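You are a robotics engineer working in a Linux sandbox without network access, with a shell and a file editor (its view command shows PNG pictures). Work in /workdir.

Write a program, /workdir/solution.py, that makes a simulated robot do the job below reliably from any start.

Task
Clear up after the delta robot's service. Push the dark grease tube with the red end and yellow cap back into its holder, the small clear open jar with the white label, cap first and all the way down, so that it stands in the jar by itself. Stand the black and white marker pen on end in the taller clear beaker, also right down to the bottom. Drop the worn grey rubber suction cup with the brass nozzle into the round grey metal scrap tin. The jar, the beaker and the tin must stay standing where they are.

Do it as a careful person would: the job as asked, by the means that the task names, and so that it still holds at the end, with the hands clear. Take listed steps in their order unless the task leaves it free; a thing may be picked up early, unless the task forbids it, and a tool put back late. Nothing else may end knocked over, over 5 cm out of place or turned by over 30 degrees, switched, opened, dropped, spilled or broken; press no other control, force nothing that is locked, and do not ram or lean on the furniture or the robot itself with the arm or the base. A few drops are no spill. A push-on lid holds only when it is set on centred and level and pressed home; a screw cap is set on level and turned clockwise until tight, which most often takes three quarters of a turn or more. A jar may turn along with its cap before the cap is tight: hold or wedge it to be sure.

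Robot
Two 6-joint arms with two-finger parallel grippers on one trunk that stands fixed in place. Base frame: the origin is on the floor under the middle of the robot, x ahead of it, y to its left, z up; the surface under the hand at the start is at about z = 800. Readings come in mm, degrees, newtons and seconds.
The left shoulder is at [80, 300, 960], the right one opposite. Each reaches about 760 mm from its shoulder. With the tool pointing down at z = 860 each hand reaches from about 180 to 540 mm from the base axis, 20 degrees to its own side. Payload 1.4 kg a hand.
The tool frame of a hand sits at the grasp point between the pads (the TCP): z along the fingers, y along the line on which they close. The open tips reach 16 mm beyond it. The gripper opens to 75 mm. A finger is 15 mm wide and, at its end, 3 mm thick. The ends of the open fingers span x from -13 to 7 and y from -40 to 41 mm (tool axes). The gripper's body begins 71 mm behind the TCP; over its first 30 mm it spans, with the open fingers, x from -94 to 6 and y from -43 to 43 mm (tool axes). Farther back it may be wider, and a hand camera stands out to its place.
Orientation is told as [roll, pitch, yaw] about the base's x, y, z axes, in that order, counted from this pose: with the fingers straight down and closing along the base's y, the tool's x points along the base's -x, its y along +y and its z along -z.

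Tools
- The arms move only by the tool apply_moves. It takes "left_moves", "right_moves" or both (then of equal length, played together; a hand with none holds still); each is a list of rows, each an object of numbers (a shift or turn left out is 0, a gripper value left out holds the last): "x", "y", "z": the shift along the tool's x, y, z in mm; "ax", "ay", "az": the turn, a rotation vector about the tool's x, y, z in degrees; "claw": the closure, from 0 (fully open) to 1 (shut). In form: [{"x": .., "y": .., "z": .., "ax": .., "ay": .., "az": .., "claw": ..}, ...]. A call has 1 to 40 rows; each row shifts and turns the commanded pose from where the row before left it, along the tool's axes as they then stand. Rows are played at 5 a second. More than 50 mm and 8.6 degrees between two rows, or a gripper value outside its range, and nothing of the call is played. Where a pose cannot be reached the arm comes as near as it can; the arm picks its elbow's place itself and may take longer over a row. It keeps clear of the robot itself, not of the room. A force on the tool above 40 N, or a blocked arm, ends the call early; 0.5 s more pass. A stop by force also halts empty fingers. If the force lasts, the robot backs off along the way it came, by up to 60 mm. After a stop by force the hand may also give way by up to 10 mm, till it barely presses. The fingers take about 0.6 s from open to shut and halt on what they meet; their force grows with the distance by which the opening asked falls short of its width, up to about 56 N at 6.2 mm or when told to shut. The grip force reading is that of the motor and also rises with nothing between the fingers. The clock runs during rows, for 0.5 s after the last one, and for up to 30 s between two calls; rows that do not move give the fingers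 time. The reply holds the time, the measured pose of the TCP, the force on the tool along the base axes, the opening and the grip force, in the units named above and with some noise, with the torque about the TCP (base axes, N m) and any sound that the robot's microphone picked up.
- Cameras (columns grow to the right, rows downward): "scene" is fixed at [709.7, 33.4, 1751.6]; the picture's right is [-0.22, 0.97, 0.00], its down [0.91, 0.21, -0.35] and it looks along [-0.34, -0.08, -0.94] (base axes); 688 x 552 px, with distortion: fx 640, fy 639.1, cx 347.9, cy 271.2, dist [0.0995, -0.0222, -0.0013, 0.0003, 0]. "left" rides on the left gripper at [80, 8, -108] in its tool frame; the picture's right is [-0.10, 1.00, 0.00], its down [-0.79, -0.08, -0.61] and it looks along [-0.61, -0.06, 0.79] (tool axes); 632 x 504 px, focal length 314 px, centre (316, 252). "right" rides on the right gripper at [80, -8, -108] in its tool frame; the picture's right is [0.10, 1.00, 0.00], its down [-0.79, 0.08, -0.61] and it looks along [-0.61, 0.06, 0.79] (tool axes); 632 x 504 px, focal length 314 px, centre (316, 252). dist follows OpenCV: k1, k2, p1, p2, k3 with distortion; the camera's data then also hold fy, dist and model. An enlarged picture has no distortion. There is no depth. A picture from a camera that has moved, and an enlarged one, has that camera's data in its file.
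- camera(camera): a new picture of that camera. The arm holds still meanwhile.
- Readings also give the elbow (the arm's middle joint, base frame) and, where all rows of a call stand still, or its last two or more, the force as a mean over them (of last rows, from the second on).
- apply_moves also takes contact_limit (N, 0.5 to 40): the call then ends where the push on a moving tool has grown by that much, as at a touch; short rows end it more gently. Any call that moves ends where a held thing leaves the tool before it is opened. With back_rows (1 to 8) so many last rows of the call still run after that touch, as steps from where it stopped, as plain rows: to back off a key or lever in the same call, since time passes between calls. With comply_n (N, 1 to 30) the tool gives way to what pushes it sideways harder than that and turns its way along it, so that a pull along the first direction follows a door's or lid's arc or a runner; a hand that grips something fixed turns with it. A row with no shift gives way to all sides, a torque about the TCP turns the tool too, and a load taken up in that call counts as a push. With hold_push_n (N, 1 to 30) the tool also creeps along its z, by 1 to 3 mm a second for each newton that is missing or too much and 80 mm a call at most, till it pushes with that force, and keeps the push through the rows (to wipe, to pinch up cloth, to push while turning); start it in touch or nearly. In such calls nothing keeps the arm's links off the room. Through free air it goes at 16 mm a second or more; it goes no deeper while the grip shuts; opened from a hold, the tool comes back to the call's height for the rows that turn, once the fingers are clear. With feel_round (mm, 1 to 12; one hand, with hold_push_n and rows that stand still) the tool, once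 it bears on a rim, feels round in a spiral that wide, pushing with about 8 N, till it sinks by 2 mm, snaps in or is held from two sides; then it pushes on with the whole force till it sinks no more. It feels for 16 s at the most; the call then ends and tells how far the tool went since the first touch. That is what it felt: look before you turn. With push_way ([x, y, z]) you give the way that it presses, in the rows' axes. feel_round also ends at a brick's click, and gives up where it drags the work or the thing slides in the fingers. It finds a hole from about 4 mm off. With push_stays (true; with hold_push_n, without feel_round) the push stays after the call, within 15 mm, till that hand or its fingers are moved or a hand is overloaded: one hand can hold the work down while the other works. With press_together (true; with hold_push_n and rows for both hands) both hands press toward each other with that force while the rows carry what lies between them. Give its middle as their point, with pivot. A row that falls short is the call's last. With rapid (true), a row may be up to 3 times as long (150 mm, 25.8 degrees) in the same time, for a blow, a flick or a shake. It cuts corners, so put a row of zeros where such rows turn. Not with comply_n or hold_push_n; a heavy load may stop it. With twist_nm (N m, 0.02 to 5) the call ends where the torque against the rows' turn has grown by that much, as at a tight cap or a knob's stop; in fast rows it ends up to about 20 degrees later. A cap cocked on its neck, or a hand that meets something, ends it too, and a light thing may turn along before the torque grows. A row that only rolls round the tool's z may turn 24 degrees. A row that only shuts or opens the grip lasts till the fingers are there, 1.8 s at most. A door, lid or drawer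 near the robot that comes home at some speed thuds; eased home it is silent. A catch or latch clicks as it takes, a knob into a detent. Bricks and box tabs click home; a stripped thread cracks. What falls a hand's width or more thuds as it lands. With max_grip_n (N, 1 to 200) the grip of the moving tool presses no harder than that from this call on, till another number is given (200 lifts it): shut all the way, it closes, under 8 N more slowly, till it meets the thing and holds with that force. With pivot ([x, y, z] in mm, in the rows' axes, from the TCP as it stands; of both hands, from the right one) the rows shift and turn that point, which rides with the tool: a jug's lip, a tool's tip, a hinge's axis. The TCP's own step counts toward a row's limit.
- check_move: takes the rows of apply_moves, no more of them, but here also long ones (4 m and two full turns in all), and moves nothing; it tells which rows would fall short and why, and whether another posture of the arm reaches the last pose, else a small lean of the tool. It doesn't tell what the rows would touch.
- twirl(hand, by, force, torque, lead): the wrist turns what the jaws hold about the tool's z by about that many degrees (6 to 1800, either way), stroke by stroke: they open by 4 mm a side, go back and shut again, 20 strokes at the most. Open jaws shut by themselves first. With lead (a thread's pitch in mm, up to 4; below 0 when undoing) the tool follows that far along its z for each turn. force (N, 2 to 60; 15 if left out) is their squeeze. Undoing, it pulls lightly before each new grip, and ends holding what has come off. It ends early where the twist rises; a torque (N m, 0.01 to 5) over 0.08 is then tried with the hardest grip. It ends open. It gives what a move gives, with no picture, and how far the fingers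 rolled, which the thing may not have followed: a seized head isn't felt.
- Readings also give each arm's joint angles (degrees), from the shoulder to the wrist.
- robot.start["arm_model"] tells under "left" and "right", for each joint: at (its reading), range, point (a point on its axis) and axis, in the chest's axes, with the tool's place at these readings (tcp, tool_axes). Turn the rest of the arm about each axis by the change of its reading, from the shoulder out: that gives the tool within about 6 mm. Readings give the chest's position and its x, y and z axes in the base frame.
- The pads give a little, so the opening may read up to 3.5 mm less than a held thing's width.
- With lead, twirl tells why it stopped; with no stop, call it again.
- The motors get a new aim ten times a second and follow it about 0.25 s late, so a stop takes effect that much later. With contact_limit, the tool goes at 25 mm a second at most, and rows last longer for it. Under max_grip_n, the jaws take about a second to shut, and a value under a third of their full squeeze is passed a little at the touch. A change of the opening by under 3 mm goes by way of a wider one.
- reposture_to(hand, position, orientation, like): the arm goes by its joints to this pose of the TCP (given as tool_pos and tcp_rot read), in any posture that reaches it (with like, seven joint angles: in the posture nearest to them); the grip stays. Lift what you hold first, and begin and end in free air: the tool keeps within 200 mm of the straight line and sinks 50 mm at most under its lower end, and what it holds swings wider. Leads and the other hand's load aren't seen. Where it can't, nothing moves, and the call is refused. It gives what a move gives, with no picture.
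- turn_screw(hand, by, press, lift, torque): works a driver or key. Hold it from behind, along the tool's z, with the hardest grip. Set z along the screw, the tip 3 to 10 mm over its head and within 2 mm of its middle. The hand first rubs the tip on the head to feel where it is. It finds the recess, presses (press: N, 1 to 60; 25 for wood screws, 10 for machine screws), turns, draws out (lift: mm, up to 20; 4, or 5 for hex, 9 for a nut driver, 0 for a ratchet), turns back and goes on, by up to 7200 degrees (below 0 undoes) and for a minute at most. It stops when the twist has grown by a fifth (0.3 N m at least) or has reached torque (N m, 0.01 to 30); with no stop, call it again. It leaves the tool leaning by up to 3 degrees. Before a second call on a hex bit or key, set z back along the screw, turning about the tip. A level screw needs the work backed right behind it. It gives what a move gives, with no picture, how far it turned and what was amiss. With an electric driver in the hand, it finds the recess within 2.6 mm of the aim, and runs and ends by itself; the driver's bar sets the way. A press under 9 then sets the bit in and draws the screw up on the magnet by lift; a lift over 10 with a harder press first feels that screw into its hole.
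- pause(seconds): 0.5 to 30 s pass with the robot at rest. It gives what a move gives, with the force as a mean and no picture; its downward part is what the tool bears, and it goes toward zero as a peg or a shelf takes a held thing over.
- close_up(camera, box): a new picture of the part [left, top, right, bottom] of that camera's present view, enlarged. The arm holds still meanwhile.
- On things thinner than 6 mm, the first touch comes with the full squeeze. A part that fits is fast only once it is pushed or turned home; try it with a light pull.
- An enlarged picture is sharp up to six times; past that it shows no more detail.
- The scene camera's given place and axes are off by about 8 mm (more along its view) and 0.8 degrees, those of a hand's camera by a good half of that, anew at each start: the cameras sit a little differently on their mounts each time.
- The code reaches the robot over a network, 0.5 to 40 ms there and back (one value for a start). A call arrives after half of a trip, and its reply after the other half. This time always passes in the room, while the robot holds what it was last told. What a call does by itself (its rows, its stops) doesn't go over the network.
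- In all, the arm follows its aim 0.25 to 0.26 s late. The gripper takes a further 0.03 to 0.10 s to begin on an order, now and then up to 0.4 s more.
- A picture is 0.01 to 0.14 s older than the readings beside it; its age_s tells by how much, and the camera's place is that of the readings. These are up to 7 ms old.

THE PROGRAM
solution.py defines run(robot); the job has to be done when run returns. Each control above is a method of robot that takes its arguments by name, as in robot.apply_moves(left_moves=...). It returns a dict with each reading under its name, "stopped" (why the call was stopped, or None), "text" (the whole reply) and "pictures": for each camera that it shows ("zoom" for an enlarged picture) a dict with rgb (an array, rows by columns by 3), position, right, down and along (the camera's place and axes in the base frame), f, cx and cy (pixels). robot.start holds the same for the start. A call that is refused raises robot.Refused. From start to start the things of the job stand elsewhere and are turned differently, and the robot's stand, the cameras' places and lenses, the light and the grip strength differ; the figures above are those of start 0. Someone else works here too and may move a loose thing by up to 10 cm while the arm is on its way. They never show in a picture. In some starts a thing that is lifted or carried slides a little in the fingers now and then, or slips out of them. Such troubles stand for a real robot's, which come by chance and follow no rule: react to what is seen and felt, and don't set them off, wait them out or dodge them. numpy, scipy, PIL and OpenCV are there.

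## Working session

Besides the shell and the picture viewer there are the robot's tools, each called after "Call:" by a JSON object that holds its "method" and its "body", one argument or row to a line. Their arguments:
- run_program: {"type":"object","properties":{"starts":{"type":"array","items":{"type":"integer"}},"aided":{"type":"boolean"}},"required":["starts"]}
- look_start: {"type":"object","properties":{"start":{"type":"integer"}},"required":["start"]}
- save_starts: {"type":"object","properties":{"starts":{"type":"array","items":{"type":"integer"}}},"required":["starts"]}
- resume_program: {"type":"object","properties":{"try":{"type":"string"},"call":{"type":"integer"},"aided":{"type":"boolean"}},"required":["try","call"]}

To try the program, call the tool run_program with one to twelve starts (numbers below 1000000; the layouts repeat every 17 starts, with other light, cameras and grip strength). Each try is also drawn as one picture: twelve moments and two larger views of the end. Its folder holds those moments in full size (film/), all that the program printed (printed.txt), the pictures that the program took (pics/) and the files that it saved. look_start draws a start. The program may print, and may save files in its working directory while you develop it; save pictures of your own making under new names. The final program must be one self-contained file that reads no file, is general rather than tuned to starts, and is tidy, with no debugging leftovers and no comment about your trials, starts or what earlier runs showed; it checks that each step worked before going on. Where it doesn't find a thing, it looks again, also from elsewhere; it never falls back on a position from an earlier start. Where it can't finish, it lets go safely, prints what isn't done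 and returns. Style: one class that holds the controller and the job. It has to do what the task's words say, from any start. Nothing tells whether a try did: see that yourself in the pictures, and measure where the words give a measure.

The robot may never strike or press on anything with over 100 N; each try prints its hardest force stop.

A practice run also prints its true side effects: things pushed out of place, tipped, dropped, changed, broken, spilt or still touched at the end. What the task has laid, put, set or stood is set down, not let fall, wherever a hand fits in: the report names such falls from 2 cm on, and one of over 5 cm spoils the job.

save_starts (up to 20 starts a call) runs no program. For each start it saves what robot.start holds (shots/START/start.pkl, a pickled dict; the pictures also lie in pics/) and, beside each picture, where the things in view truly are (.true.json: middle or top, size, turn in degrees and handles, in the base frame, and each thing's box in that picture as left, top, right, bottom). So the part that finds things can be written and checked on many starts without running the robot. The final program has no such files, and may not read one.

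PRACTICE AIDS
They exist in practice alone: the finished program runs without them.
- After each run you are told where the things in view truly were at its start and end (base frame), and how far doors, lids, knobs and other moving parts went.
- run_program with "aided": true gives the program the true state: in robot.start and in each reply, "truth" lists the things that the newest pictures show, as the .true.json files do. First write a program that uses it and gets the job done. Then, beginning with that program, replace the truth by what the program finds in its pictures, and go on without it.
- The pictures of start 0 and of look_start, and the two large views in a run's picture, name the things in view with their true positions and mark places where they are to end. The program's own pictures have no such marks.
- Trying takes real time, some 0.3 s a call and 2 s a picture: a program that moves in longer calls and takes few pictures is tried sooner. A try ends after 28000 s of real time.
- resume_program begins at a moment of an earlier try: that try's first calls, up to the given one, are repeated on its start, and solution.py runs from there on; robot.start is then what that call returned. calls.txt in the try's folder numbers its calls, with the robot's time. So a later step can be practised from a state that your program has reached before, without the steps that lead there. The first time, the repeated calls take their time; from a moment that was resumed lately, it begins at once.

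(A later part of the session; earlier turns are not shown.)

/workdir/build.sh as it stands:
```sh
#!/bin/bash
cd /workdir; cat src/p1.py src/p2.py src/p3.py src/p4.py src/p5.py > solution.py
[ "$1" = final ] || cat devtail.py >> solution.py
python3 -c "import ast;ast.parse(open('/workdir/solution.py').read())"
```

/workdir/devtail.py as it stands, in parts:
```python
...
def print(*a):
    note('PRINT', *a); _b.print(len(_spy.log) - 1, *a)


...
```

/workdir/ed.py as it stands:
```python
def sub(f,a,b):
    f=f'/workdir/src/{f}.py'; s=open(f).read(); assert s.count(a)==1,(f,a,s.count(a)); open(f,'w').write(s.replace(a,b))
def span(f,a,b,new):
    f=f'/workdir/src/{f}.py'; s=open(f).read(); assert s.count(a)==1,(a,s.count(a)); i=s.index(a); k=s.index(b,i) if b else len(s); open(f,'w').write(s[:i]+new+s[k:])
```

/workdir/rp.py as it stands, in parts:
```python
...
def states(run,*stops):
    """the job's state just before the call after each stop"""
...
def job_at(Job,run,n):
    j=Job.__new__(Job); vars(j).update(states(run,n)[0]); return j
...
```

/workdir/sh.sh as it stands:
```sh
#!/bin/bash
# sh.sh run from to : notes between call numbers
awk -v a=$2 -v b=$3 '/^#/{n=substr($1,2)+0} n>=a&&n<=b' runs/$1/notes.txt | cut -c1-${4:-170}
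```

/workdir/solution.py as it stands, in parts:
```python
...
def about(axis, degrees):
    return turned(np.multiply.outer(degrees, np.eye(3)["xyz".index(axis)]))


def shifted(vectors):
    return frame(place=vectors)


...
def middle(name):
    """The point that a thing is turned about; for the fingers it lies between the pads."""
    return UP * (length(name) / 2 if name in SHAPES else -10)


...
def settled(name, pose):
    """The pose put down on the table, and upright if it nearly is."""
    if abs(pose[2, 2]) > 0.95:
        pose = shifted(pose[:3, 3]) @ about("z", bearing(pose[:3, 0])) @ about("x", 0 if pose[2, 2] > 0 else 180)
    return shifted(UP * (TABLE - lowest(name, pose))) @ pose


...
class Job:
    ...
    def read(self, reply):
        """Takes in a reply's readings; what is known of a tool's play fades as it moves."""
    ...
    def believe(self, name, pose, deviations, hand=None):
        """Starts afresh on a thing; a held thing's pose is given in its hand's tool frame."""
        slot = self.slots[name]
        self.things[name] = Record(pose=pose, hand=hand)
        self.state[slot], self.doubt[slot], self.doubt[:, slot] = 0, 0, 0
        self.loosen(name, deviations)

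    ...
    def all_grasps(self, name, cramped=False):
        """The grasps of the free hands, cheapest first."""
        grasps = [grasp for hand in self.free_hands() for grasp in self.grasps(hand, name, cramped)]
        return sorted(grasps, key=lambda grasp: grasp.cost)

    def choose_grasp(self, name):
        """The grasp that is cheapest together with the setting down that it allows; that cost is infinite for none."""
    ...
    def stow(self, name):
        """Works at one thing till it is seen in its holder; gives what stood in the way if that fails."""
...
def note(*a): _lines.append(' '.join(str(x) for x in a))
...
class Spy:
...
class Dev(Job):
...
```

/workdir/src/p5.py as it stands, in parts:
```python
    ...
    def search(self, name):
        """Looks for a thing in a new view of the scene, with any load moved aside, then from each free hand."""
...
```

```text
truly, parts that move: down key slides from 0 (shut) to 4 (open) mm: -0 at the start, -0 to -0 on the way, -0 at the end; out key slides from 0 (shut) to 4 (open) mm: -0 at the start, -0 to -0 on the way, -0 at the end; jog-left key slides from 0 (shut) to 4 (open) mm: -0 at the start, -0 to -0 on the way, -0 at the end; up key slides from 0 (shut) to 4 (open) mm: -0 at the start, -0 to -0 on the way, -0 at the end; jog-right key slides from 0 (shut) to 4 (open) mm: -0 at the start, -0 to -0 on the way, -0 at the end; home key slides from 0 (shut) to 4 (open) mm: -0 at the start, -0 to -0 on the way, -0 at the end; in key slides from 0 (shut) to 4 (open) mm: -0 at the start, -0 to -0 on the way, -0 at the end; turn key slides from 0 (shut) to 4 (open) mm: -0 at the start, -0 to -0 on the way, -0 at the end
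75 TROUBLE the right arm did not get where it should: stopped in row 18 (right hand): the held thing left the tool; the c
calls 165 cpu 48

start 3107: the program ran to its end; ended at 214 s after 165 calls; force stops 0; side effects: none; picture: runs/030_start3107/film.png
truly, at the start (base frame, mm): grease tube middle [470.0, 200.0, 875.0], turned -90.0 degrees; nut jar middle [530.0, 70.0, 834.0], turned -90.0 degrees; worn suction cup middle [584.0, -180.0, 823.0], turned 51.0 degrees; scrap tin middle [711.0, -36.0, 830.0], turned -46.0 degrees; marker pen middle [420.0, -70.0, 809.0], turned -90.0 degrees; water beaker middle [576.0, -35.0, 850.0], turned -43.0 degrees; down key middle [588.0, -292.0, 867.0], slid to -0.0 (shut 0.0, open 4.0); jog-left key middle [624.0, -342.0, 867.0], slid to -0.0 (shut 0.0, open 4.0); jog-right key middle [624.0, -428.0, 867.0], slid to -0.0 (shut 0.0, open 4.0); red reject tray middle [640.0, 350.0, 815.0], turned -93.0 degrees; up key middle [658.0, -292.0, 867.0], slid to -0.0 (shut 0.0, open 4.0); home key middle [588.0, -480.0, 867.0], slid to -0.0 (shut 0.0, open 4.0); sample tile middle [640.0, 185.0, 809.0], turned -89.0 degrees; blue tile tray middle [640.0, 185.0, 815.0], turned -88.0 degrees; in key middle [666.0, -385.0, 867.0], slid to -0.0 (shut 0.0, open 4.0); spray bottle middle [600.0, 510.0, 935.0], turned -10.0 degrees
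truly, at the end (base frame, mm): grease tube middle [531.0, 68.0, 879.0], turned -30.0 degrees; nut jar middle [530.0, 70.0, 834.0], turned -90.0 degrees; worn suction cup middle [720.0, -19.0, 836.0], turned 115.0 degrees; scrap tin middle [711.0, -35.0, 830.0], turned -46.0 degrees; marker pen middle [577.0, -33.0, 871.0], turned -106.0 degrees; water beaker middle [576.0, -35.0, 850.0], turned -43.0 degrees; down key middle [588.0, -292.0, 867.0], slid to -0.0 (shut 0.0, open 4.0); out key middle [580.0, -385.0, 867.0], slid to -0.0 (shut 0.0, open 4.0); spray bottle trigger middle [564.0, 516.0, 1025.0], turned to -0.0 degrees (shut 0.0, open 20.0); jog-left key middle [624.0, -342.0, 867.0], slid to -0.0 (shut 0.0, open 4.0); home key middle [588.0, -480.0, 867.0], slid to -0.0 (shut 0.0, open 4.0); jog-right key middle [624.0, -428.0, 867.0], slid to -0.0 (shut 0.0, open 4.0); up key middle [658.0, -292.0, 867.0], slid to -0.0 (shut 0.0, open 4.0); spray bottle middle [600.0, 510.0, 935.0], turned -10.0 degrees; cycle stop key middle [588.0, -535.0, 867.0], slid to -0.0 (shut 0.0, open 4.0); in key middle [666.0, -385.0, 867.0], slid to -0.0 (shut 0.0, open 4.0)
truly, parts that move: down key slides from 0 (shut) to 4 (open) mm: -0 at the start, -0 to -0 on the way, -0 at the end; jog-left key slides from 0 (shut) to 4 (open) mm: -0 at the start, -0 to -0 on the way, -0 at the end; jog-right key slides from 0 (shut) to 4 (open) mm: -0 at the start, -0 to -0 on the way, -0 at the end; up key slides from 0 (shut) to 4 (open) mm: -0 at the start, -0 to -0 on the way, -0 at the end; home key slides from 0 (shut) to 4 (open) mm: -0 at the start, -0 to -0 on the way, -0 at the end; in key slides from 0 (shut) to 4 (open) mm: -0 at the start, -0 to -0 on the way, -0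 at the end; cycle stop key slides from 0 (shut) to 4 (open) mm: -0 at the start, -0 to -0 on the way, -0 at the end; turn key slides from 0 (shut) to 4 (open) mm: -0 at the start, -0 to -0 on the way, -0 at the end
64 TROUBLE the pen is no longer where it was
calls 166 cpu 46

start 3108: the program ran to its end; ended at 569 s after 317 calls; force stops 0; side effects: none; picture: runs/030_start3108/film.png
truly, at the start (base frame, mm): grease tube middle [420.0, 200.0, 875.0], turned -90.0 degrees; nut jar middle [480.0, 70.0, 834.0], turned -90.0 degrees; worn suction cup middle [539.0, -204.0, 823.0], turned 130.0 degrees; scrap tin middle [616.0, -93.0, 830.0], turned 4.0 degrees; marker pen middle [370.0, -70.0, 809.0], turned -90.0 degrees; water beaker middle [479.0, -96.0, 850.0], turned 101.0 degrees; down key middle [538.0, -292.0, 867.0], slid to -0.0 (shut 0.0, open 4.0); up key middle [608.0, -292.0, 867.0], slid to -0.0 (shut 0.0, open 4.0); red reject tray middle [590.0, 350.0, 815.0], turned -93.0 degrees; jog-right key middle [574.0, -428.0, 867.0], slid to -0.0 (shut 0.0, open 4.0); home key middle [538.0, -480.0, 867.0], slid to -0.0 (shut 0.0, open 4.0); in key middle [616.0, -385.0, 867.0], slid to -0.0 (shut 0.0, open 4.0); sample tile middle [590.0, 185.0, 809.0], turned -89.0 degrees; blue tile tray middle [590.0, 185.0, 815.0], turned -88.0 degrees; spray bottle middle [550.0, 510.0, 935.0], turned -10.0 degrees; turn key middle [602.0, -480.0, 867.0], slid to -0.0 (shut 0.0, open 4.0)
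truly, at the end (base frame, mm): grease tube middle [241.0, 182.0, 810.0], turned -123.0 degrees; nut jar middle [480.0, 70.0, 834.0], turned -90.0 degrees; worn suction cup middle [634.0, -93.0, 838.0], turned 62.0 degrees; scrap tin middle [616.0, -93.0, 830.0], turned 4.0 degrees; marker pen middle [480.0, -93.0, 871.0], turned 62.0 degrees; water beaker middle [479.0, -96.0, 850.0], turned 101.0 degrees; down key middle [538.0, -292.0, 867.0], slid to -0.0 (shut 0.0, open 4.0); out key middle [530.0, -385.0, 867.0], slid to -0.0 (shut 0.0, open 4.0); spray bottle trigger middle [514.0, 516.0, 1025.0], turned to -0.0 degrees (shut 0.0, open 20.0); jog-left key middle [574.0, -342.0, 867.0], slid to -0.0 (shut 0.0, open 4.0); home key middle [538.0, -480.0, 867.0], slid to -0.0 (shut 0.0, open 4.0); up key middle [608.0, -292.0, 867.0], slid to -0.0 (shut 0.0, open 4.0); jog-right key middle [574.0, -428.0, 867.0], slid to -0.0 (shut 0.0, open 4.0); spray bottle middle [550.0, 510.0, 935.0], turned -10.0 degrees; red reject tray middle [590.0, 350.0, 815.0], turned -93.0 degrees; sample tile middle [590.0, 185.0, 809.0], turned -89.0 degrees
truly, parts that move: down key slides from 0 (shut) to 4 (open) mm: -0 at the start, -0 to -0 on the way, -0 at the end; up key slides from 0 (shut) to 4 (open) mm: -0 at the start, -0 to -0 on the way, -0 at the end; jog-right key slides from 0 (shut) to 4 (open) mm: -0 at the start, -0 to -0 on the way, -0 at the end; home key slides from 0 (shut) to 4 (open) mm: -0 at the start, -0 to -0 on the way, -0 at the end; in key slides from 0 (shut) to 4 (open) mm: -0 at the start, -0 to -0 on the way, -0 at the end; turn key slides from 0 (shut) to 4 (open) mm: -0 at the start, -0 to -0 on the way, -0 at the end; cycle stop key slides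 from 0 (shut) to 4 (open) mm: -0 at the start, -0 to -0 on the way, -0 at the end; start key slides from 0 (shut) to 4 (open) mm: -0 at the start, -0 to -0 on the way, -0 at the end
32 TROUBLE the left arm did not get where it should: stopped in row 14 (left hand): the held thing left the tool; the com
58 TROUBLE the left arm did not get where it should: stopped in row 16 (left hand): the held thing left the tool; the com
86 TROUBLE the tube is not to be seen
113 TROUBLE the tube is not to be seen
139 TROUBLE the tube is not to be seen
165 TROUBLE the tube is not to be seen
191 TROUBLE the tube is not to be seen
215 TROUBLE the tube is not to be seen
226 TROUBLE the pen is no longer where it was
313 Not done: the tube is not in the jar: the tube is not to be seen.
calls 318 cpu 301

start 3109: the program ran to its end; ended at 191 s after 150 calls; force stops 0; side effects: none; picture: runs/030_start3109/film.png
truly, at the start (base frame, mm): grease tube middle [420.0, 250.0, 875.0], turned -90.0 degrees; nut jar middle [480.0, 120.0, 834.0], turned -90.0 degrees; worn suction cup middle [546.0, -134.0, 823.0], turned -4.0 degrees; scrap tin middle [699.0, -31.0, 830.0], turned 68.0 degrees; marker pen middle [370.0, -20.0, 809.0], turned -90.0 degrees; water beaker middle [480.0, 4.0, 850.0], turned 67.0 degrees; out key middle [530.0, -335.0, 867.0], slid to -0.0 (shut 0.0, open 4.0); down key middle [538.0, -242.0, 867.0], slid to -0.0 (shut 0.0, open 4.0); jog-left key middle [574.0, -292.0, 867.0], slid to -0.0 (shut 0.0, open 4.0); home key middle [538.0, -430.0, 867.0], slid to -0.0 (shut 0.0, open 4.0); jog-right key middle [574.0, -378.0, 867.0], slid to -0.0 (shut 0.0, open 4.0); up key middle [608.0, -242.0, 867.0], slid to -0.0 (shut 0.0,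 open 4.0); in key middle [616.0, -335.0, 867.0], slid to -0.0 (shut 0.0, open 4.0); cycle stop key middle [538.0, -485.0, 867.0], slid to -0.0 (shut 0.0, open 4.0); turn key middle [602.0, -430.0, 867.0], slid to -0.0 (shut 0.0, open 4.0); sample tile middle [590.0, 235.0, 809.0], turned -89.0 degrees
truly, at the end (base frame, mm): grease tube middle [483.0, 122.0, 879.0], turned -140.0 degrees; nut jar middle [480.0, 120.0, 834.0], turned -90.0 degrees; worn suction cup middle [711.0, -26.0, 838.0], turned 41.0 degrees; scrap tin middle [699.0, -31.0, 830.0], turned 68.0 degrees; marker pen middle [480.0, 4.0, 871.0], turned 38.0 degrees; water beaker middle [480.0, 4.0, 850.0], turned 67.0 degrees; out key middle [530.0, -335.0, 867.0], slid to -0.0 (shut 0.0, open 4.0); down key middle [538.0, -242.0, 867.0], slid to -0.0 (shut 0.0, open 4.0); jog-left key middle [574.0, -292.0, 867.0], slid to -0.0 (shut 0.0, open 4.0); home key middle [538.0, -430.0, 867.0], slid to -0.0 (shut 0.0, open 4.0); jog-right key middle [574.0, -378.0, 867.0], slid to -0.0 (shut 0.0, open 4.0); cycle stop key middle [538.0, -485.0, 867.0], slid to -0.0 (shut 0.0, open 4.0); up key middle [608.0, -242.0, 867.0], slid to -0.0 (shut 0.0, open 4.0); spray bottle trigger middle [514.0, 566.0, 1025.0], turned to -0.0 degrees (shut 0.0, open 20.0); in key middle [616.0, -335.0, 867.0], slid to -0.0 (shut 0.0, open 4.0); sample tile middle [590.0, 235.0, 809.0], turned -89.0 degrees
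truly, parts that move: out key slides from 0 (shut) to 4 (open) mm: -0 at the start, -0 to -0 on the way, -0 at the end; down key slides from 0 (shut) to 4 (open) mm: -0 at the start, -0 to -0 on the way, -0 at the end; jog-left key slides from 0 (shut) to 4 (open) mm: -0 at the start, -0 to -0 on the way, -0 at the end; home key slides from 0 (shut) to 4 (open) mm: -0 at the start, -0 to -0 on the way, -0 at the end; jog-right key slides from 0 (shut) to 4 (open) mm: -0 at the start, -0 to -0 on the way, -0 at the end; up key slides from 0 (shut) to 4 (open) mm: -0 at the start, -0 to -0 on the way, -0 at the end; in key slides from 0 (shut) to 4 (open) mm: -0 at the start, -0 to -0 on the way, -0 at the end; cycle stop key slides from 0 (shut) to 4 (open) mm: -0 at the start, -0 to -0 on the way, -0 at the end
calls 151 cpu 44

start 3110: the program ran to its end; ended at 181 s after 144 calls; force stops 0; side effects: none; picture: runs/030_start3110/film.png
truly, at the start (base frame, mm): grease tube middle [420.0, 200.0, 875.0], turned -90.0 degrees; nut jar middle [480.0, 70.0, 834.0], turned -90.0 degrees; worn suction cup middle [515.0, -201.0, 823.0], turned 109.0 degrees; scrap tin middle [713.0, -83.0, 830.0], turned 61.0 degrees; marker pen middle [370.0, -70.0, 809.0], turned -90.0 degrees; water beaker middle [519.0, -67.0, 850.0], turned 26.0 degrees; down key middle [538.0, -292.0, 867.0], slid to -0.0 (shut 0.0, open 4.0); jog-left key middle [574.0, -342.0, 867.0], slid to -0.0 (shut 0.0, open 4.0); up key middle [608.0, -292.0, 867.0], slid to -0.0 (shut 0.0, open 4.0); red reject tray middle [590.0, 350.0, 815.0], turned -93.0 degrees; home key middle [538.0, -480.0, 867.0], slid to -0.0 (shut 0.0, open 4.0); in key middle [616.0, -385.0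, 867.0], slid to -0.0 (shut 0.0, open 4.0); sample tile middle [590.0, 185.0, 809.0], turned -89.0 degrees; blue tile tray middle [590.0, 185.0, 815.0], turned -88.0 degrees; spray bottle middle [550.0, 510.0, 935.0], turned -10.0 degrees; turn key middle [602.0, -480.0, 867.0], slid to -0.0 (shut 0.0, open 4.0)
truly, at the end (base frame, mm): grease tube middle [485.0, 67.0, 879.0], turned -30.0 degrees; nut jar middle [480.0, 70.0, 834.0], turned -90.0 degrees; worn suction cup middle [725.0, -83.0, 838.0], turned 57.0 degrees; scrap tin middle [713.0, -83.0, 830.0], turned 61.0 degrees; marker pen middle [523.0, -66.0, 871.0], turned 34.0 degrees; water beaker middle [519.0, -67.0, 850.0], turned 26.0 degrees; down key middle [538.0, -292.0, 867.0], slid to -0.0 (shut 0.0, open 4.0); out key middle [530.0, -385.0, 867.0], slid to -0.0 (shut 0.0, open 4.0); spray bottle trigger middle [514.0, 516.0, 1025.0], turned to -0.0 degrees (shut 0.0, open 20.0); jog-left key middle [574.0, -342.0, 867.0], slid to -0.0 (shut 0.0, open 4.0); home key middle [538.0, -480.0, 867.0], slid to -0.0 (shut 0.0, open 4.0); up key middle [608.0, -292.0, 867.0], slid to -0.0 (shut 0.0, open 4.0); jog-right key middle [574.0, -428.0, 867.0], slid to -0.0 (shut 0.0, open 4.0); spray bottle middle [550.0, 510.0, 935.0], turned -10.0 degrees; in key middle [616.0, -385.0, 867.0], slid to -0.0 (shut 0.0, open 4.0); red reject tray middle [590.0, 350.0, 815.0], turned -93.0 degrees
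truly, parts that move: down key slides from 0 (shut) to 4 (open) mm: -0 at the start, -0 to -0 on the way, -0 at the end; jog-left key slides from 0 (shut) to 4 (open) mm: -0 at the start, -0 to -0 on the way, -0 at the end; up key slides from 0 (shut) to 4 (open) mm: -0 at the start, -0 to -0 on the way, -0 at the end; home key slides from 0 (shut) to 4 (open) mm: -0 at the start, -0 to -0 on the way, -0 at the end; in key slides from 0 (shut) to 4 (open) mm: -0 at the start, -0 to -0 on the way, -0 at the end; turn key slides from 0 (shut) to 4 (open) mm: -0 at the start, -0 to -0 on the way, -0 at the end; cycle stop key slides from 0 (shut) to 4 (open) mm: -0 at the start, -0 to -0 on the way, -0 at the end; start key slides from 0 (shut) to 4 (open) mm: -0 at the start, -0 to -0 on the way, -0 at the end
calls 145 cpu 43

start 3111: the program ran to its end; ended at 196 s after 156 calls; force stops 0; side effects: none; picture: runs/030_start3111/film.png
truly, at the start (base frame, mm): grease tube middle [420.0, 150.0, 875.0], turned -90.0 degrees; nut jar middle [480.0, 20.0, 834.0], turned -90.0 degrees; worn suction cup middle [551.0, -209.0, 823.0], turned 54.0 degrees; scrap tin middle [653.0, -75.0, 830.0], turned -160.0 degrees; marker pen middle [370.0, -120.0, 809.0], turned -90.0 degrees; water beaker middle [506.0, -97.0, 850.0], turned 136.0 degrees; down key middle [538.0, -342.0, 867.0], slid to -0.0 (shut 0.0, open 4.0); out key middle [530.0, -435.0, 867.0], slid to -0.0 (shut 0.0, open 4.0); red reject tray middle [590.0, 300.0, 815.0], turned -93.0 degrees; spray bottle middle [550.0, 460.0, 935.0], turned -10.0 degrees; spray bottle trigger middle [514.0, 466.0, 1025.0], turned to -0.0 degrees (shut 0.0, open 20.0); jog-right key middle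 [574.0, -478.0, 867.0], slid to -0.0 (shut 0.0, open 4.0); in key middle [616.0, -435.0, 867.0], slid to -0.0 (shut 0.0, open 4.0); sample tile middle [590.0, 135.0, 809.0], turned -89.0 degrees; blue tile tray middle [590.0, 135.0, 815.0], turned -88.0 degrees; turn key middle [602.0, -530.0, 867.0], slid to -0.0 (shut 0.0, open 4.0)
truly, at the end (base frame, mm): grease tube middle [484.0, 19.0, 879.0], turned -30.0 degrees; nut jar middle [480.0, 20.0, 834.0], turned -90.0 degrees; worn suction cup middle [658.0, -69.0, 834.0], turned 96.0 degrees; scrap tin middle [653.0, -75.0, 830.0], turned -160.0 degrees; marker pen middle [494.0, -96.0, 869.0], turned 15.0 degrees; water beaker middle [508.0, -96.0, 850.0], turned 136.0 degrees; spray bottle trigger middle [514.0, 466.0, 1025.0], turned to -0.0 degrees (shut 0.0, open 20.0); down key middle [538.0, -342.0, 867.0], slid to -0.0 (shut 0.0, open 4.0); out key middle [530.0, -435.0, 867.0], slid to -0.0 (shut 0.0, open 4.0); jog-left key middle [574.0, -392.0, 867.0], slid to -0.0 (shut 0.0, open 4.0); spray bottle middle [550.0, 460.0, 935.0], turned -10.0 degrees; up key middle [608.0, -342.0, 867.0], slid to -0.0 (shut 0.0, open 4.0); red reject tray middle [590.0, 300.0, 815.0], turned -93.0 degrees; jog-right key middle [574.0, -478.0, 867.0], slid to -0.0 (shut 0.0, open 4.0); home key middle [538.0, -530.0, 867.0], slid to -0.0 (shut 0.0, open 4.0); sample tile middle [590.0, 135.0, 809.0], turned -89.0 degrees
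truly, parts that move: down key slides from 0 (shut) to 4 (open) mm: -0 at the start, -0 to -0 on the way, -0 at the end; out key slides from 0 (shut) to 4 (open) mm: -0 at the start, -0 to -0 on the way, -0 at the end; spray bottle trigger turns from 0 (shut) to 20 (open) degrees: -0 at the start, -0 to -0 on the way, -0 at the end; jog-right key slides from 0 (shut) to 4 (open) mm: -0 at the start, -0 to -0 on the way, -0 at the end; in key slides from 0 (shut) to 4 (open) mm: -0 at the start, -0 to -0 on the way, -0 at the end; turn key slides from 0 (shut) to 4 (open) mm: -0 at the start, -0 to -0 on the way, -0 at the end; mode dial turns from 0 (shut) to 90 (open) degrees: 45 at the start, 45 to 45 on the way, 45 at the end; jog-left key slides from 0 (shut) to 4 (open) mm: -0 at the start, -0 to -0 on the way, -0 at the end
calls 157 cpu 50
```

```bash
cd /workdir && grep -n "GRASP\|HELD\|PRINT" runs/030_start3108/notes.txt | head -8 | cut -c1-190; ./sh.sh 030_start3108 27 34 150 | grep "^#\|check\|cands\|confirm"; echo; ./sh.sh 030_start3108 53 72 170 | grep -v "reached\|learn" | head -48; ls runs/030_start3108/pics/*.png | sed -n 15,40p | xargs -n1 basename | tr '\n' ' '
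```

```text
39:GRASP tube {'cost': 11.1, 'hand': 'left', 'heading': 270.3, 'pitch': 40.0, 'roll': 0.0, 'hold': 105.0, 'gap': 43.0} [[  0.2 -30.    0.    0. ]] err [-7.5  1.3  0. ] tilt 0/0
71:     HELD tube [ 0.9  0.3 -0.7] 106
74:PRINT TROUBLE the left arm did not get where it should: stopped in row 14 (left hand): the held thing left the tool; the com
89:GRASP tube {'cost': 20.4, 'hand': 'left', 'heading': 342.2, 'pitch': 30.0, 'roll': 0.0, 'hold': 105.0, 'gap': 75.0} [[ 3.8 90.   0.   0. ]] err [-13.5  -0.8   3. ] tilt 97/96
125:     HELD tube [ 4.6 -0.2 10.4] 110
128:PRINT TROUBLE the left arm did not get where it should: stopped in row 16 (left hand): the held thing left the tool; the com
209:PRINT TROUBLE the tube is not to be seen
288:PRINT TROUBLE the tube is not to be seen
#27 camera {'camera': 'left'}
     check left there tube 0.79/1.00 tube+ 0.79/1.00 err [-12.2  -0.6  -0. ] tilt 0/0
#28 move left 4 rows t 33.0 pos [423.1 194.7 913.7] F [-1.2  0.6  0.3] gap 24.7 0.1  
#29 move left 4 rows t 34.9 pos [423.1 194.3 913.8] F [0.4 0.7 1.1] gap 15.6 21.9  
#30 move left 5 rows t 36.5 pos [420.8 194.8 940. ] F [-1.   0.2 -2.9] gap 15.6 21.6  
#31 camera {'camera': 'left'}
     check left there tube 0.70/0.92 tube+ 0.69/0.92 err [-11.9  -0.    0.7] tilt 2/2
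#32 move left 21 rows t 40.1 pos [ 459.1  118.4 1037.3] F [ 3.7 -1.2  1.3] gap 0.0 0.1 stopped in row 14 (left hand): the held thing left the tool; th
#33 move left 3 rows t 41.3 pos [ 459.1  119.  1049.6] F [-3.6  1.1 -2.4] gap 0.0 0.1  
#34 move left 12 rows t 44.3 pos [ 262.8  288.7 1033.8] F [1.2 0.  2.6] gap 74.9 0.2  

#53 move left 2 rows t 64.4 pos [333.2 165.9 833.5] F [ 2.5 -2.9 -1.3] gap 74.9 0.4  
#54 move left 4 rows t 66.4 pos [332.5 165.2 833.4] F [ 1.4 -2.1 -0.6] gap 57.0 0.0  
#55 move left 4 rows t 68.5 pos [332.5 165.5 833.4] F [ 1.2 -1.8 -0.2] gap 42.2 22.8  
#56 move left 5 rows t 70.1 pos [322.1 172.1 858.5] F [ 1.3 -0.9 -3.7] gap 42.2 22.5  
#57 camera {'camera': 'left'}
     check left there tube 0.72/0.92 tube+ 0.75/0.91 err [-14.2  -0.8   0.9] tilt 94/93
     HELD tube [ 4.6 -0.2 10.4] 110
#58 move left 40 rows t 74.2 pos [358.3 113.5 980.6] F [ 6.6 -1.7  2.2] gap 18.6 0.0 stopped in row 16 (left hand): the held thing left the tool; the commanded pose is no
PRINT TROUBLE the left arm did not get where it should: stopped in row 16 (left hand): the held thing left the tool; the com
#59 move left 4 rows t 75.6 pos [356.8 113.6 989. ] F [-0.9 -1.3 -2.4] gap 0.0 21.2  
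#60 move left 8 rows t 77.8 pos [ 344.9  138.1 1046.8] F [ 1.  -1.  -2.3] gap 0.0 20.8  
#61 move left 15 rows t 81.3 pos [ 262.2  288.1 1035.4] F [-0.3  0.5  1.8] gap 74.9 0.0  
#62 camera {'camera': 'scene'}
     check scene there jar 0.78/1.00 jar+ 0.78/1.00 err [-12.5  -1.3   0.1] tilt 0/0
     check scene there tin 0.86/1.00 tin+ 0.86/1.00 err [-10.1  -1.8   0.1] tilt 0/0
     check scene there cup 0.85/1.00 cup+ 0.86/1.00 err [-11.2  -2.7   0. ] tilt 0/0
     check scene there pen 0.76/1.00 pen+ 0.76/1.00 err [-11.6  -2.4  -0.2] tilt 90/0
     cands tube []
     cands tube []
     check scene there beaker 0.90/1.00 beaker+ 0.90/1.00 err [-11.8  -2.6  -0.1] tilt 0/0
#63 close_up {'camera': 'scene', 'box': [231, 177, 401, 314]}
     cands tube []
#64 close_up {'camera': 'left', 'box': [176, 63, 394, 237]}
     cands tube []
#65 close_up {'camera': 'right', 'box': [310, 110, 488, 252]}
     cands tube []
INSIDE tube False err [ 226.7 -113.3   69. ] tilt 0/96
#66 camera {'camera': 'scene'}
     check scene there jar 0.78/1.00 jar+ 0.78/1.00 err [-12.4  -1.2   0. ] tilt 0/0
     check scene there tin 0.87/1.00 tin+ 0.87/1.00 err [-10.   -1.7   0.1] tilt 0/0
     check scene there cup 0.81/1.00 cup+ 0.81/1.00 err [-11.1  -2.7   0. ] tilt 0/0
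     check scene there pen 0.76/1.00 pen+ 0.76/1.00 err [-11.6  -2.4  -0.2] tilt 90/0
     cands tube []
     cands tube []
     check scene there beaker 0.91/1.00 beaker+ 0.91/1.00 err [-11.8  -2.6  -0.1] tilt 0/0
#67 camera {'camera': 'scene'}
     cands tube []
     cands tube []
#68 move left 13 rows t 99.6 pos [ 407.9   63.9 1090.2] F [-2.   2.6 -2.9] gap 74.9 0.1  
#69 camera {'camera': 'left'}
     cands tube []
     cands tube [(0.39, 780, 207, 812), (0.29, 723, 202, 813)]
#70 close_up {'camera': 'left', 'box': [376, 0, 632, 203]}
     confirm tube False 0.40/0.49 [780.8 207.3 812.8] 
#71 close_up {'camera': 'left', 'box': [351, 0, 632, 223]}
     confirm tube False 0.27/0.51 [723.6 202.8 812.8] 
#72 move left 8 rows t 118.5 pos [ 411.7  217.5 1083.5] F [ 2.7 -1.   2.6] gap 74.9 0.1  
022_left.png 026_left.png 032_left.png 037_left.png 042_scene.png 043_zoom.png 046_left.png 047_left.png 053_left.png 058_left.png 068_left.png 075_scene.png 076_zoom.png 077_zoom.png 078_zoom.png 080_scene.png 081_scene.png 084_left.png 085_zoom.png 087_zoom.png 089_left.png 092_scene.png 094_right.png 095_zoom.png 097_zoom.png 099_right.png 
```

View /workdir/runs/030_start3108/film.png

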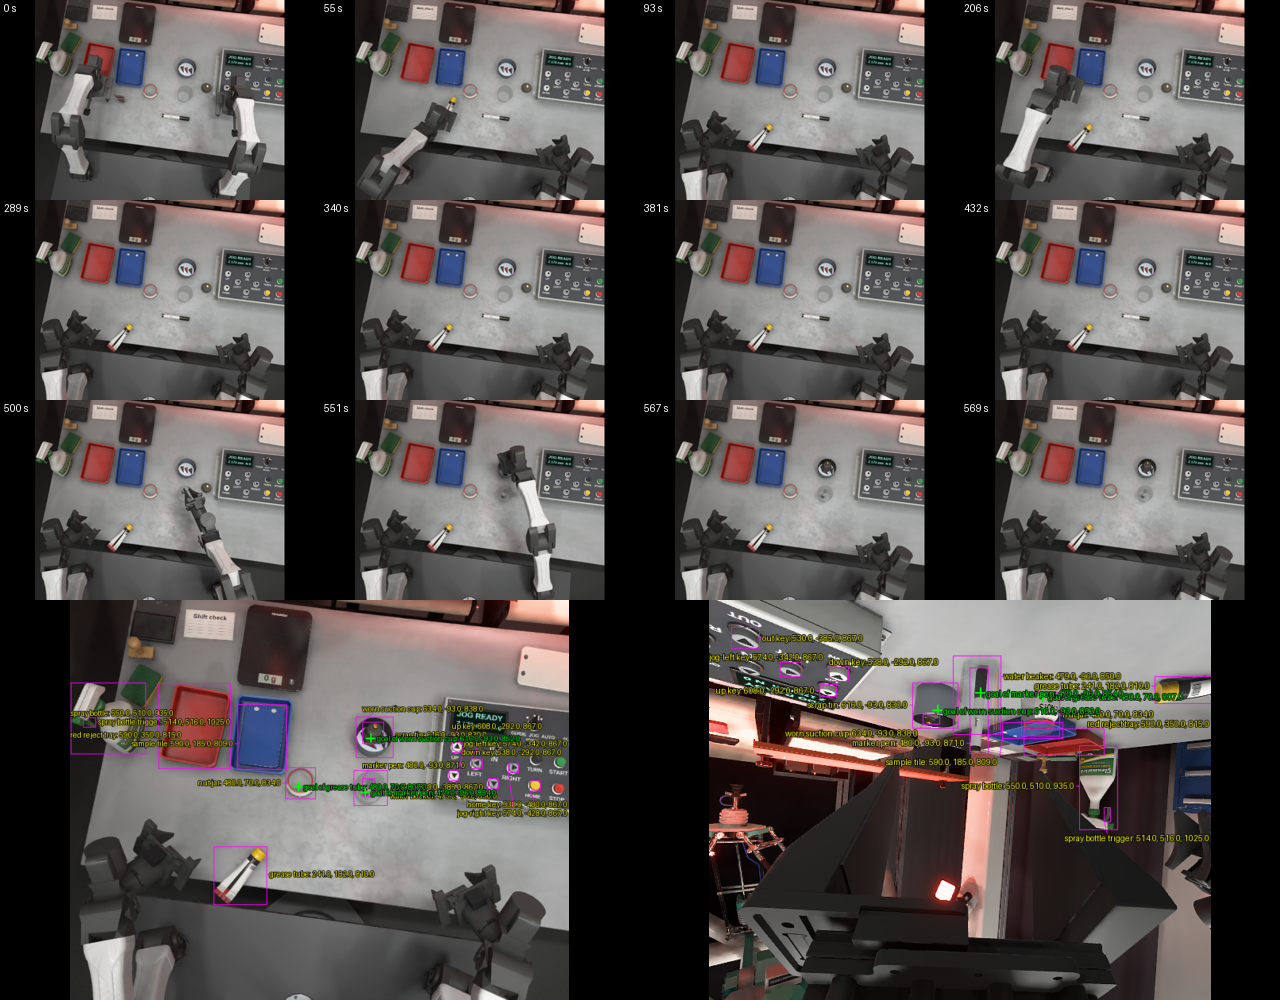

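```bash
cd /workdir && python3 - <<'E'
import glob,re
for f in sorted(glob.glob('runs/*/notes.txt')):
    ev=[]
    for l in open(f):
        if l.startswith('GRASP'):
            m=re.search(r"GRASP (\w+).*'gap': ([\d.]+)",l); t=re.search(r'tilt (\d+)',l)
            ev.append(m.group(1)+('L' if m.group(1)=='tube' and float(m.group(2))>55 else '') if m else '?')
        elif l.startswith('#') and 'left the tool' in l: ev.append('!')
        elif 'PRINT SLIDE' in l: ev.append('~')
    if '!' in ev or 'tubeL' in ev: print(f.split('/')[1],' '.join(ev))
E
grep -n "WORKSPACE" src/*.py | cut -c1-140
```

```text
008_start3 tube pen ! pen cup
008_start4 tube ! tube pen cup
008_start5 tube pen ! pen cup
011_start10 tube pen ! pen cup
011_start14 tube pen ! pen cup
012_start22 tube pen ! cup
013_start18 tube pen pen cup ! cup
013_start24 tube ! tube pen ! pen cup
014_start27 tube ~ tubeL pen pen cup
014_start28 tube tubeL tubeL pen pen pen ! pen cup cup
015_start40 tube ~ ! tube ~ pen cup
023_start209 tube ~ pen pen ! pen cup
030_start3105 tube pen ! pen cup
030_start3106 tube pen ! pen cup
030_start3108 tube ! tubeL ! pen pen cup
src/p1.py:18:WORKSPACE = ((245, 830), (-400, 400))
src/p2.py:296:    (near, far), (right, left) = WORKSPACE
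```

```bash
cd /workdir && python3 - <<'E'
from ed import *
sub('p1','WORKSPACE = ((245, 830), (-400, 400))','WORKSPACE = ((180, 830), (-400, 400))')
E
./build.sh && cat > t51.py <<'E'
import sys,re,copy,time,glob,numpy as np,rp
from multiprocessing import Pool
ns={}; exec(open('solution.py').read().split('# ---- development harness')[0],ns); globals().update({k:v for k,v in ns.items() if not k.startswith('__')})
j0=rp.job_at(Job,'030_start3108',62)
def one(a):
    name,x=a; out=[]
    for y in (-250,-150,-50,50,150,250):
        r=''
        for h in range(0,360,45):
            j=copy.deepcopy(j0); j.things.pop('pen',None); j.things.pop('tube',None)
            base={'tube':about('x',96),'pen':about('x',90),'cup':about('x',103)}[name]
            p=shifted([x,y,0])@about('z',h)@base@shifted(-middle(name))
            j.believe(name,settled(name,p),np.ones(6))
            c,g=j.choose_grasp(name)
            r+='D' if c<np.inf else 'p' if g else 'c' if j.all_grasps(name,True) else '-'
        out.append(r)
    return f'{name} {x} '+' '.join(out)
if __name__=='__main__':
    with Pool(2) as p:
        for o in p.imap(one,[(n,x) for n in ('tube','pen') for x in (215,245,290)]): print(o,flush=True)
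E
time OMP_NUM_THREADS=1 timeout 560 python3 t51.py
```

```text
tube 215 DDDDDDpD DDDDDDDp DDDDDDDD DDDDDDDD DDDDDpDD DDDDDDDD
tube 245 DDDDDDpD DDDDDDDp DDDDDDDD DDDDDDDD DDDDDpDD DDDDDDpD
tube 290 DDDDDDpD DDDDDDDp DDpDDDDD DDDDDDDD DDDDDDDD DDDDDDpD
pen 215 DDDDDDDD DDDDDDDD DDDDDDDD DDDDDDDD DDDDDDDD DDDDDDDD
pen 245 DDDDDDDD DDDDDDDD DDDDDDDD DDDDDDDD DDDDDDDD DDDDDDDD
pen 290 DDDDDDDD DDDDDDDD DDDDDDDD DDDDDDDD DDDDDDDD DDDDDDDD
real	0m56.462s
user	1m21.406s
sys	0m0.742s
```

```bash
cd /workdir && cat > mkres2.py <<'E'
import rp,pickle,base64,zlib,os,sys
st,=rp.states(sys.argv[1],int(sys.argv[2]))
for v in st['lenses'].values(): v.rgb=None
blob=base64.b64encode(zlib.compress(pickle.dumps(st))).decode()
os.system('./build.sh')
open('solution.py','a').write(f'''

def run(robot):
    global _spy
    import base64, zlib
    _spy = Spy(robot)
    j = Dev.__new__(Dev); vars(j).update(_pickle.loads(zlib.decompress(base64.b64decode("{blob}"))))
    j.robot = _spy; j.troubles = RuntimeError, np.linalg.LinAlgError, robot.Refused
    j.read(robot.start)
    try:
        for n in {sys.argv[3:]}: print(n, j.stow(n))
    except Exception:
        note(_tb.format_exc()); _b.print(_tb.format_exc()[-900:])
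    open('notes.txt', 'w').write('\\n'.join(_lines))
''')
E
python3 mkres2.py 030_start3108 61 tube; sed -n 60,62p runs/030_start3108/calls.txt
```

```text
60 77.8 s apply_moves
61 81.3 s apply_moves
62 81.4 s camera
```

Call:
{"method": "resume_program", "body": {
  "try": "030_start3108",
  "call": 61,
  "aided": true
}}

```text
start 3108: the program ran to its end; ended at 265 s after 146 calls; force stops 0; side effects: screw jar was pushed out of place; picture: runs/031_start3108/film.png
truly, at the start (base frame, mm): grease tube middle [420.0, 200.0, 875.0], turned -90.0 degrees; nut jar middle [480.0, 70.0, 834.0], turned -90.0 degrees; worn suction cup middle [539.0, -204.0, 823.0], turned 130.0 degrees; scrap tin middle [616.0, -93.0, 830.0], turned 4.0 degrees; marker pen middle [370.0, -70.0, 809.0], turned -90.0 degrees; water beaker middle [479.0, -96.0, 850.0], turned 101.0 degrees; down key middle [538.0, -292.0, 867.0], slid to -0.0 (shut 0.0, open 4.0); up key middle [608.0, -292.0, 867.0], slid to -0.0 (shut 0.0, open 4.0); red reject tray middle [590.0, 350.0, 815.0], turned -93.0 degrees; jog-right key middle [574.0, -428.0, 867.0], slid to -0.0 (shut 0.0, open 4.0); home key middle [538.0, -480.0, 867.0], slid to -0.0 (shut 0.0, open 4.0); in key middle [616.0, -385.0, 867.0], slid to -0.0 (shut 0.0, open 4.0); sample tile middle [590.0, 185.0, 809.0], turned -89.0 degrees; blue tile tray middle [590.0, 185.0, 815.0], turned -88.0 degrees; spray bottle middle [550.0, 510.0, 935.0], turned -10.0 degrees; turn key middle [602.0, -480.0, 867.0], slid to -0.0 (shut 0.0, open 4.0)
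truly, at the end (base frame, mm): grease tube middle [387.0, 246.0, 810.0], turned -2.0 degrees; nut jar middle [577.0, -19.0, 834.0], turned -85.0 degrees; worn suction cup middle [539.0, -204.0, 823.0], turned 130.0 degrees; scrap tin middle [616.0, -93.0, 830.0], turned 4.0 degrees; marker pen middle [370.0, -70.0, 809.0], turned -90.0 degrees; water beaker middle [479.0, -96.0, 850.0], turned 101.0 degrees; down key middle [538.0, -292.0, 867.0], slid to -0.0 (shut 0.0, open 4.0); out key middle [530.0, -385.0, 867.0], slid to -0.0 (shut 0.0, open 4.0); spray bottle trigger middle [514.0, 516.0, 1025.0], turned to -0.0 degrees (shut 0.0, open 20.0); jog-left key middle [574.0, -342.0, 867.0], slid to -0.0 (shut 0.0, open 4.0); home key middle [538.0, -480.0, 867.0], slid to -0.0 (shut 0.0, open 4.0); jog-right key middle [574.0, -428.0, 867.0], slid to -0.0 (shut 0.0, open 4.0); up key middle [608.0, -292.0, 867.0], slid to -0.0 (shut 0.0, open 4.0); spray bottle middle [550.0, 510.0, 935.0], turned -10.0 degrees; red reject tray middle [590.0, 350.0, 815.0], turned -93.0 degrees; sample tile middle [590.0, 185.0, 809.0], turned -89.0 degrees
truly, parts that move: down key slides from 0 (shut) to 4 (open) mm: -0 at the start, -0 to -0 on the way, -0 at the end; up key slides from 0 (shut) to 4 (open) mm: -0 at the start, -0 to -0 on the way, -0 at the end; jog-right key slides from 0 (shut) to 4 (open) mm: -0 at the start, -0 to -0 on the way, -0 at the end; home key slides from 0 (shut) to 4 (open) mm: -0 at the start, -0 to -0 on the way, -0 at the end; in key slides from 0 (shut) to 4 (open) mm: -0 at the start, -0 to -0 on the way, -0 at the end; turn key slides from 0 (shut) to 4 (open) mm: -0 at the start, -0 to -0 on the way, -0 at the end; cycle stop key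 slides from 0 (shut) to 4 (open) mm: -0 at the start, -0 to -0 on the way, -0 at the end; start key slides from 0 (shut) to 4 (open) mm: -0 at the start, -0 to -0 on the way, -0 at the end
17 PUTDOWN tube
25 TROUBLE the tube cannot be brought into the jar as it was held
53 TROUBLE the jar is no longer where it was
69 TROUBLE the jar is no longer where it was
88 TROUBLE the jar is no longer where it was
101 TROUBLE the left arm did not get where it should: it fell short
114 TROUBLE the left arm did not get where it should: it fell short
121 TROUBLE the jar is no longer where it was
134 TROUBLE the left arm did not get where it should: it fell short
136 PUTDOWN tube
146 tube the left arm did not get where it should: it fell short
```

```bash
cd /workdir && ./sh.sh 031_start3108 1 54 175 | grep -v "reached\|learn\|camera {\|check scene there \(tin\|cup\|pen\|beaker\)" | grep -v "^#.* 2 rows" | cut -c1-175
```

```text
     check scene there jar 0.77/1.00 jar+ 0.77/1.00 err [-12.5  -1.3   0.1] tilt 0/0
     cands tube []
     cands tube [(0.75, 224, 181, 808), (0.71, 225, 182, 808), (0.36, 864, 118, 820)]
#2 close_up {'camera': 'scene', 'box': [151, 311, 318, 445]}
     confirm tube True 0.76/1.00 [224.9 181.3 812.8] err [-15.5  -1.7   3.3] tilt 98/96
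GRASP tube {'cost': 17.6, 'hand': 'left', 'heading': 326.7, 'pitch': -5.0, 'roll': 0.0, 'hold': 105.0, 'gap': 75.0} [] err [-15.5  -1.7   3.3] tilt 98/96
#3 move left 14 rows t 89.8 pos [218.5 179.1 890.1] F [0.  2.  2.1] gap 74.9 0.1  
     check left there tube 0.79/1.00 tube+ 0.77/1.00 err [-15.9  -1.2   1. ] tilt 98/96
     check left there tube 0.79/1.00 tube+ 0.78/1.00 err [-15.9  -1.2   0.8] tilt 98/96
#6 move left 6 rows t 92.8 pos [216.2 180.7 845.2] F [0.3 0.7 1. ] gap 74.9 0.1  
     check left there tube 0.71/1.00 tube+ 0.72/1.00 err [-15.8  -1.2   0.8] tilt 98/96
#11 move left 5 rows t 97.8 pos [216.2 179.2 818.9] F [0.  0.2 2.1] gap 74.9 0.0  
     check left there tube 0.53/1.00 tube+ 0.53/1.00 err [-15.9  -1.2   0.8] tilt 98/96
#14 move left 4 rows t 101.6 pos [213.6 182.3 816.4] F [ 0.9 -1.5  1.4] gap 57.4 0.0  
#15 move left 4 rows t 103.7 pos [213.7 183.5 816.3] F [-0.1  1.   2.3] gap 42.2 22.0  
#16 move left 5 rows t 105.3 pos [209.2 186.8 846.1] F [ 0.7  0.  -3.3] gap 42.2 22.5  
     check left there tube 0.45/0.94 tube+ 0.44/0.95 err [-15.9  -1.9   1.4] tilt 95/95
     HELD tube [-1.9 -0.4  9.5] 103
PRINT PUTDOWN tube
#18 move left 28 rows t 114.5 pos [403.2 168.5 856.7] F [-4.2  0.7 -0.5] gap 42.2 22.1  
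#19 move left 7 rows t 116.5 pos [413.7 169.4 826.1] F [ 0.1 -0.4  0.9] gap 42.2 22.0  
#23 move left 3 rows t 120.5 pos [407.5 169.8 821.6] F [-2.6  0.2 -0.7] gap 42.2 21.7  
RELEASE tube err [-15.6  -2.   -0.8] tilt 98/96 truth [425.0, 202.0, 812.0] holder err [-12.7  -1.1   0.1] tilt 0/0
#24 move left 4 rows t 122.0 pos [409.8 169.9 821.3] F [ 2.2 -0.1  0.4] gap 72.2 0.0  
#25 move left 8 rows t 124.2 pos [407.8 173.5 881.4] F [ 0.6 -1.  -1.4] gap 72.2 0.1  
PRINT TROUBLE the tube cannot be brought into the jar as it was held
#26 move left 8 rows t 126.3 pos [411.  177.1 948.7] F [ 0.2  0.4 -1.8] gap 72.2 0.0  
#27 move left 22 rows t 131.3 pos [ 262.1  287.3 1034.4] F [ 1.3 -0.2  1.9] gap 74.9 0.0  
     check scene there jar 0.76/1.00 jar+ 0.76/1.00 err [-12.7  -1.1   0.1] tilt 0/0
     check scene there tube 0.72/1.00 tube+ 0.72/1.00 err [-15.1  -1.1   1.2] tilt 98/96
GRASP tube {'cost': 21.4, 'hand': 'left', 'heading': -123.7, 'pitch': -15.0, 'roll': 0.0, 'hold': 105.0, 'gap': 75.0} [[  0.1 -30.    0.    0. ]] err [-15.1  -1.1   1.3] tilt 
#29 move left 22 rows t 137.0 pos [390.2 142.5 894.4] F [-1.6  4.   0.1] gap 74.9 0.0  
     check left there tube 0.68/0.62 tube+ 0.36/0.65 err [-14.9  -1.1   0.5] tilt 98/96
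     check left there tube 0.68/0.62 tube+ 0.70/0.62 err [-14.9  -1.1   0.3] tilt 98/96
#32 move left 6 rows t 139.6 pos [401.5 141.5 859.1] F [-1.4 -0.8  2.1] gap 74.9 0.1  
     check left there tube 0.64/0.61 tube+ 0.64/0.61 err [-14.9  -1.    0.4] tilt 98/96
#35 move left 5 rows t 142.4 pos [403.3 154.5 827. ] F [-0.3 -0.6  1.6] gap 74.9 0.1  
     check left there tube 0.62/0.60 tube+ 0.63/0.60 err [-14.9  -1.    0.5] tilt 98/96
#37 move left 4 rows t 145.4 pos [403.3 154.6 826.7] F [-0.7 -0.4  1.3] gap 57.0 0.1  
#38 move left 4 rows t 147.6 pos [403.3 154.7 826.6] F [-0.9  0.1  1.9] gap 42.9 21.0  
#39 move left 5 rows t 149.1 pos [397.8 158.9 849.1] F [-0.9 -0.8 -2.9] gap 42.9 20.3  
     check left there tube 0.67/0.42 tube+ 0.68/0.49 err [-15.   -2.8  11.2] tilt 95/84
     HELD tube [-1.8 -0.   9.9] 106
#41 move left 39 rows t 157.8 pos [ 452.4   67.2 1043.5] F [-0.1  0.1  1.7] gap 42.9 22.5  
     check left there tube 0.70/0.43 tube+ 0.41/0.79 err [-24.2   8.    1.4] tilt 1/12
     HELD tube [-1.9  0.   9.7] 106
     check left hidden  err [-13.7  -0.9   0.1] tilt 0/0
     check right there jar 0.64/1.00 jar+ 0.64/1.00 err [-13.7  -0.8   0.1] tilt 0/0
     check scene there jar 0.64/0.45 jar+ 0.64/0.45 err [-13.7  -0.8   0.1] tilt 0/0
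#45 move left 4 rows t 160.5 pos [ 457.9   67.9 1025.9] F [-1.1 -0.1  0.9] gap 42.9 21.8  
#46 move left 4 rows t 161.8 pos [ 457.3   68.1 1015.1] F [ 0.2 -0.5  2.1] gap 42.9 22.7  
     check left there tube 0.69/0.42 tube+ 0.70/0.44 err [-24.3   8.8   2. ] tilt 0/12
     HELD tube [-1.9 -0.   9.8] 106
     check left hidden  err [-13.7  -0.8   0.1] tilt 0/0
     check right there jar 0.63/1.00 jar+ 0.63/1.00 err [-13.7  -0.8   0.1] tilt 0/0
     check scene there jar 0.64/0.45 jar+ 0.64/0.45 err [-13.7  -0.8   0.1] tilt 0/0
#50 move left 7 rows t 165.1 pos [ 461.8   64.4 1004.5] F [-0.6 -0.4  4.2] gap 42.9 21.4  
     check left there tube 0.70/0.45 tube+ 0.48/0.68 err [-24.6   8.1   0.5] tilt 5/16
     HELD tube [-2.  -0.   9.8] 106
     check left hidden  err [-21.7   4.2  -4.9] tilt 0/14
     check right gone jar 0.01/1.00 jar+ 0.22/0.92 err [-21.7   4.2  -4.9] tilt 0/14
     check scene moved jar 0.02/0.42 jar+ 0.48/0.62 err [-8.8 -3.3 -4.9] tilt 0/14
PRINT TROUBLE the jar is no longer where it was
#54 move left 7 rows t 168.4 pos [ 456.3   67.8 1036.9] F [ 0.4 -0.4 -4. ] gap 42.9 22.1  
```

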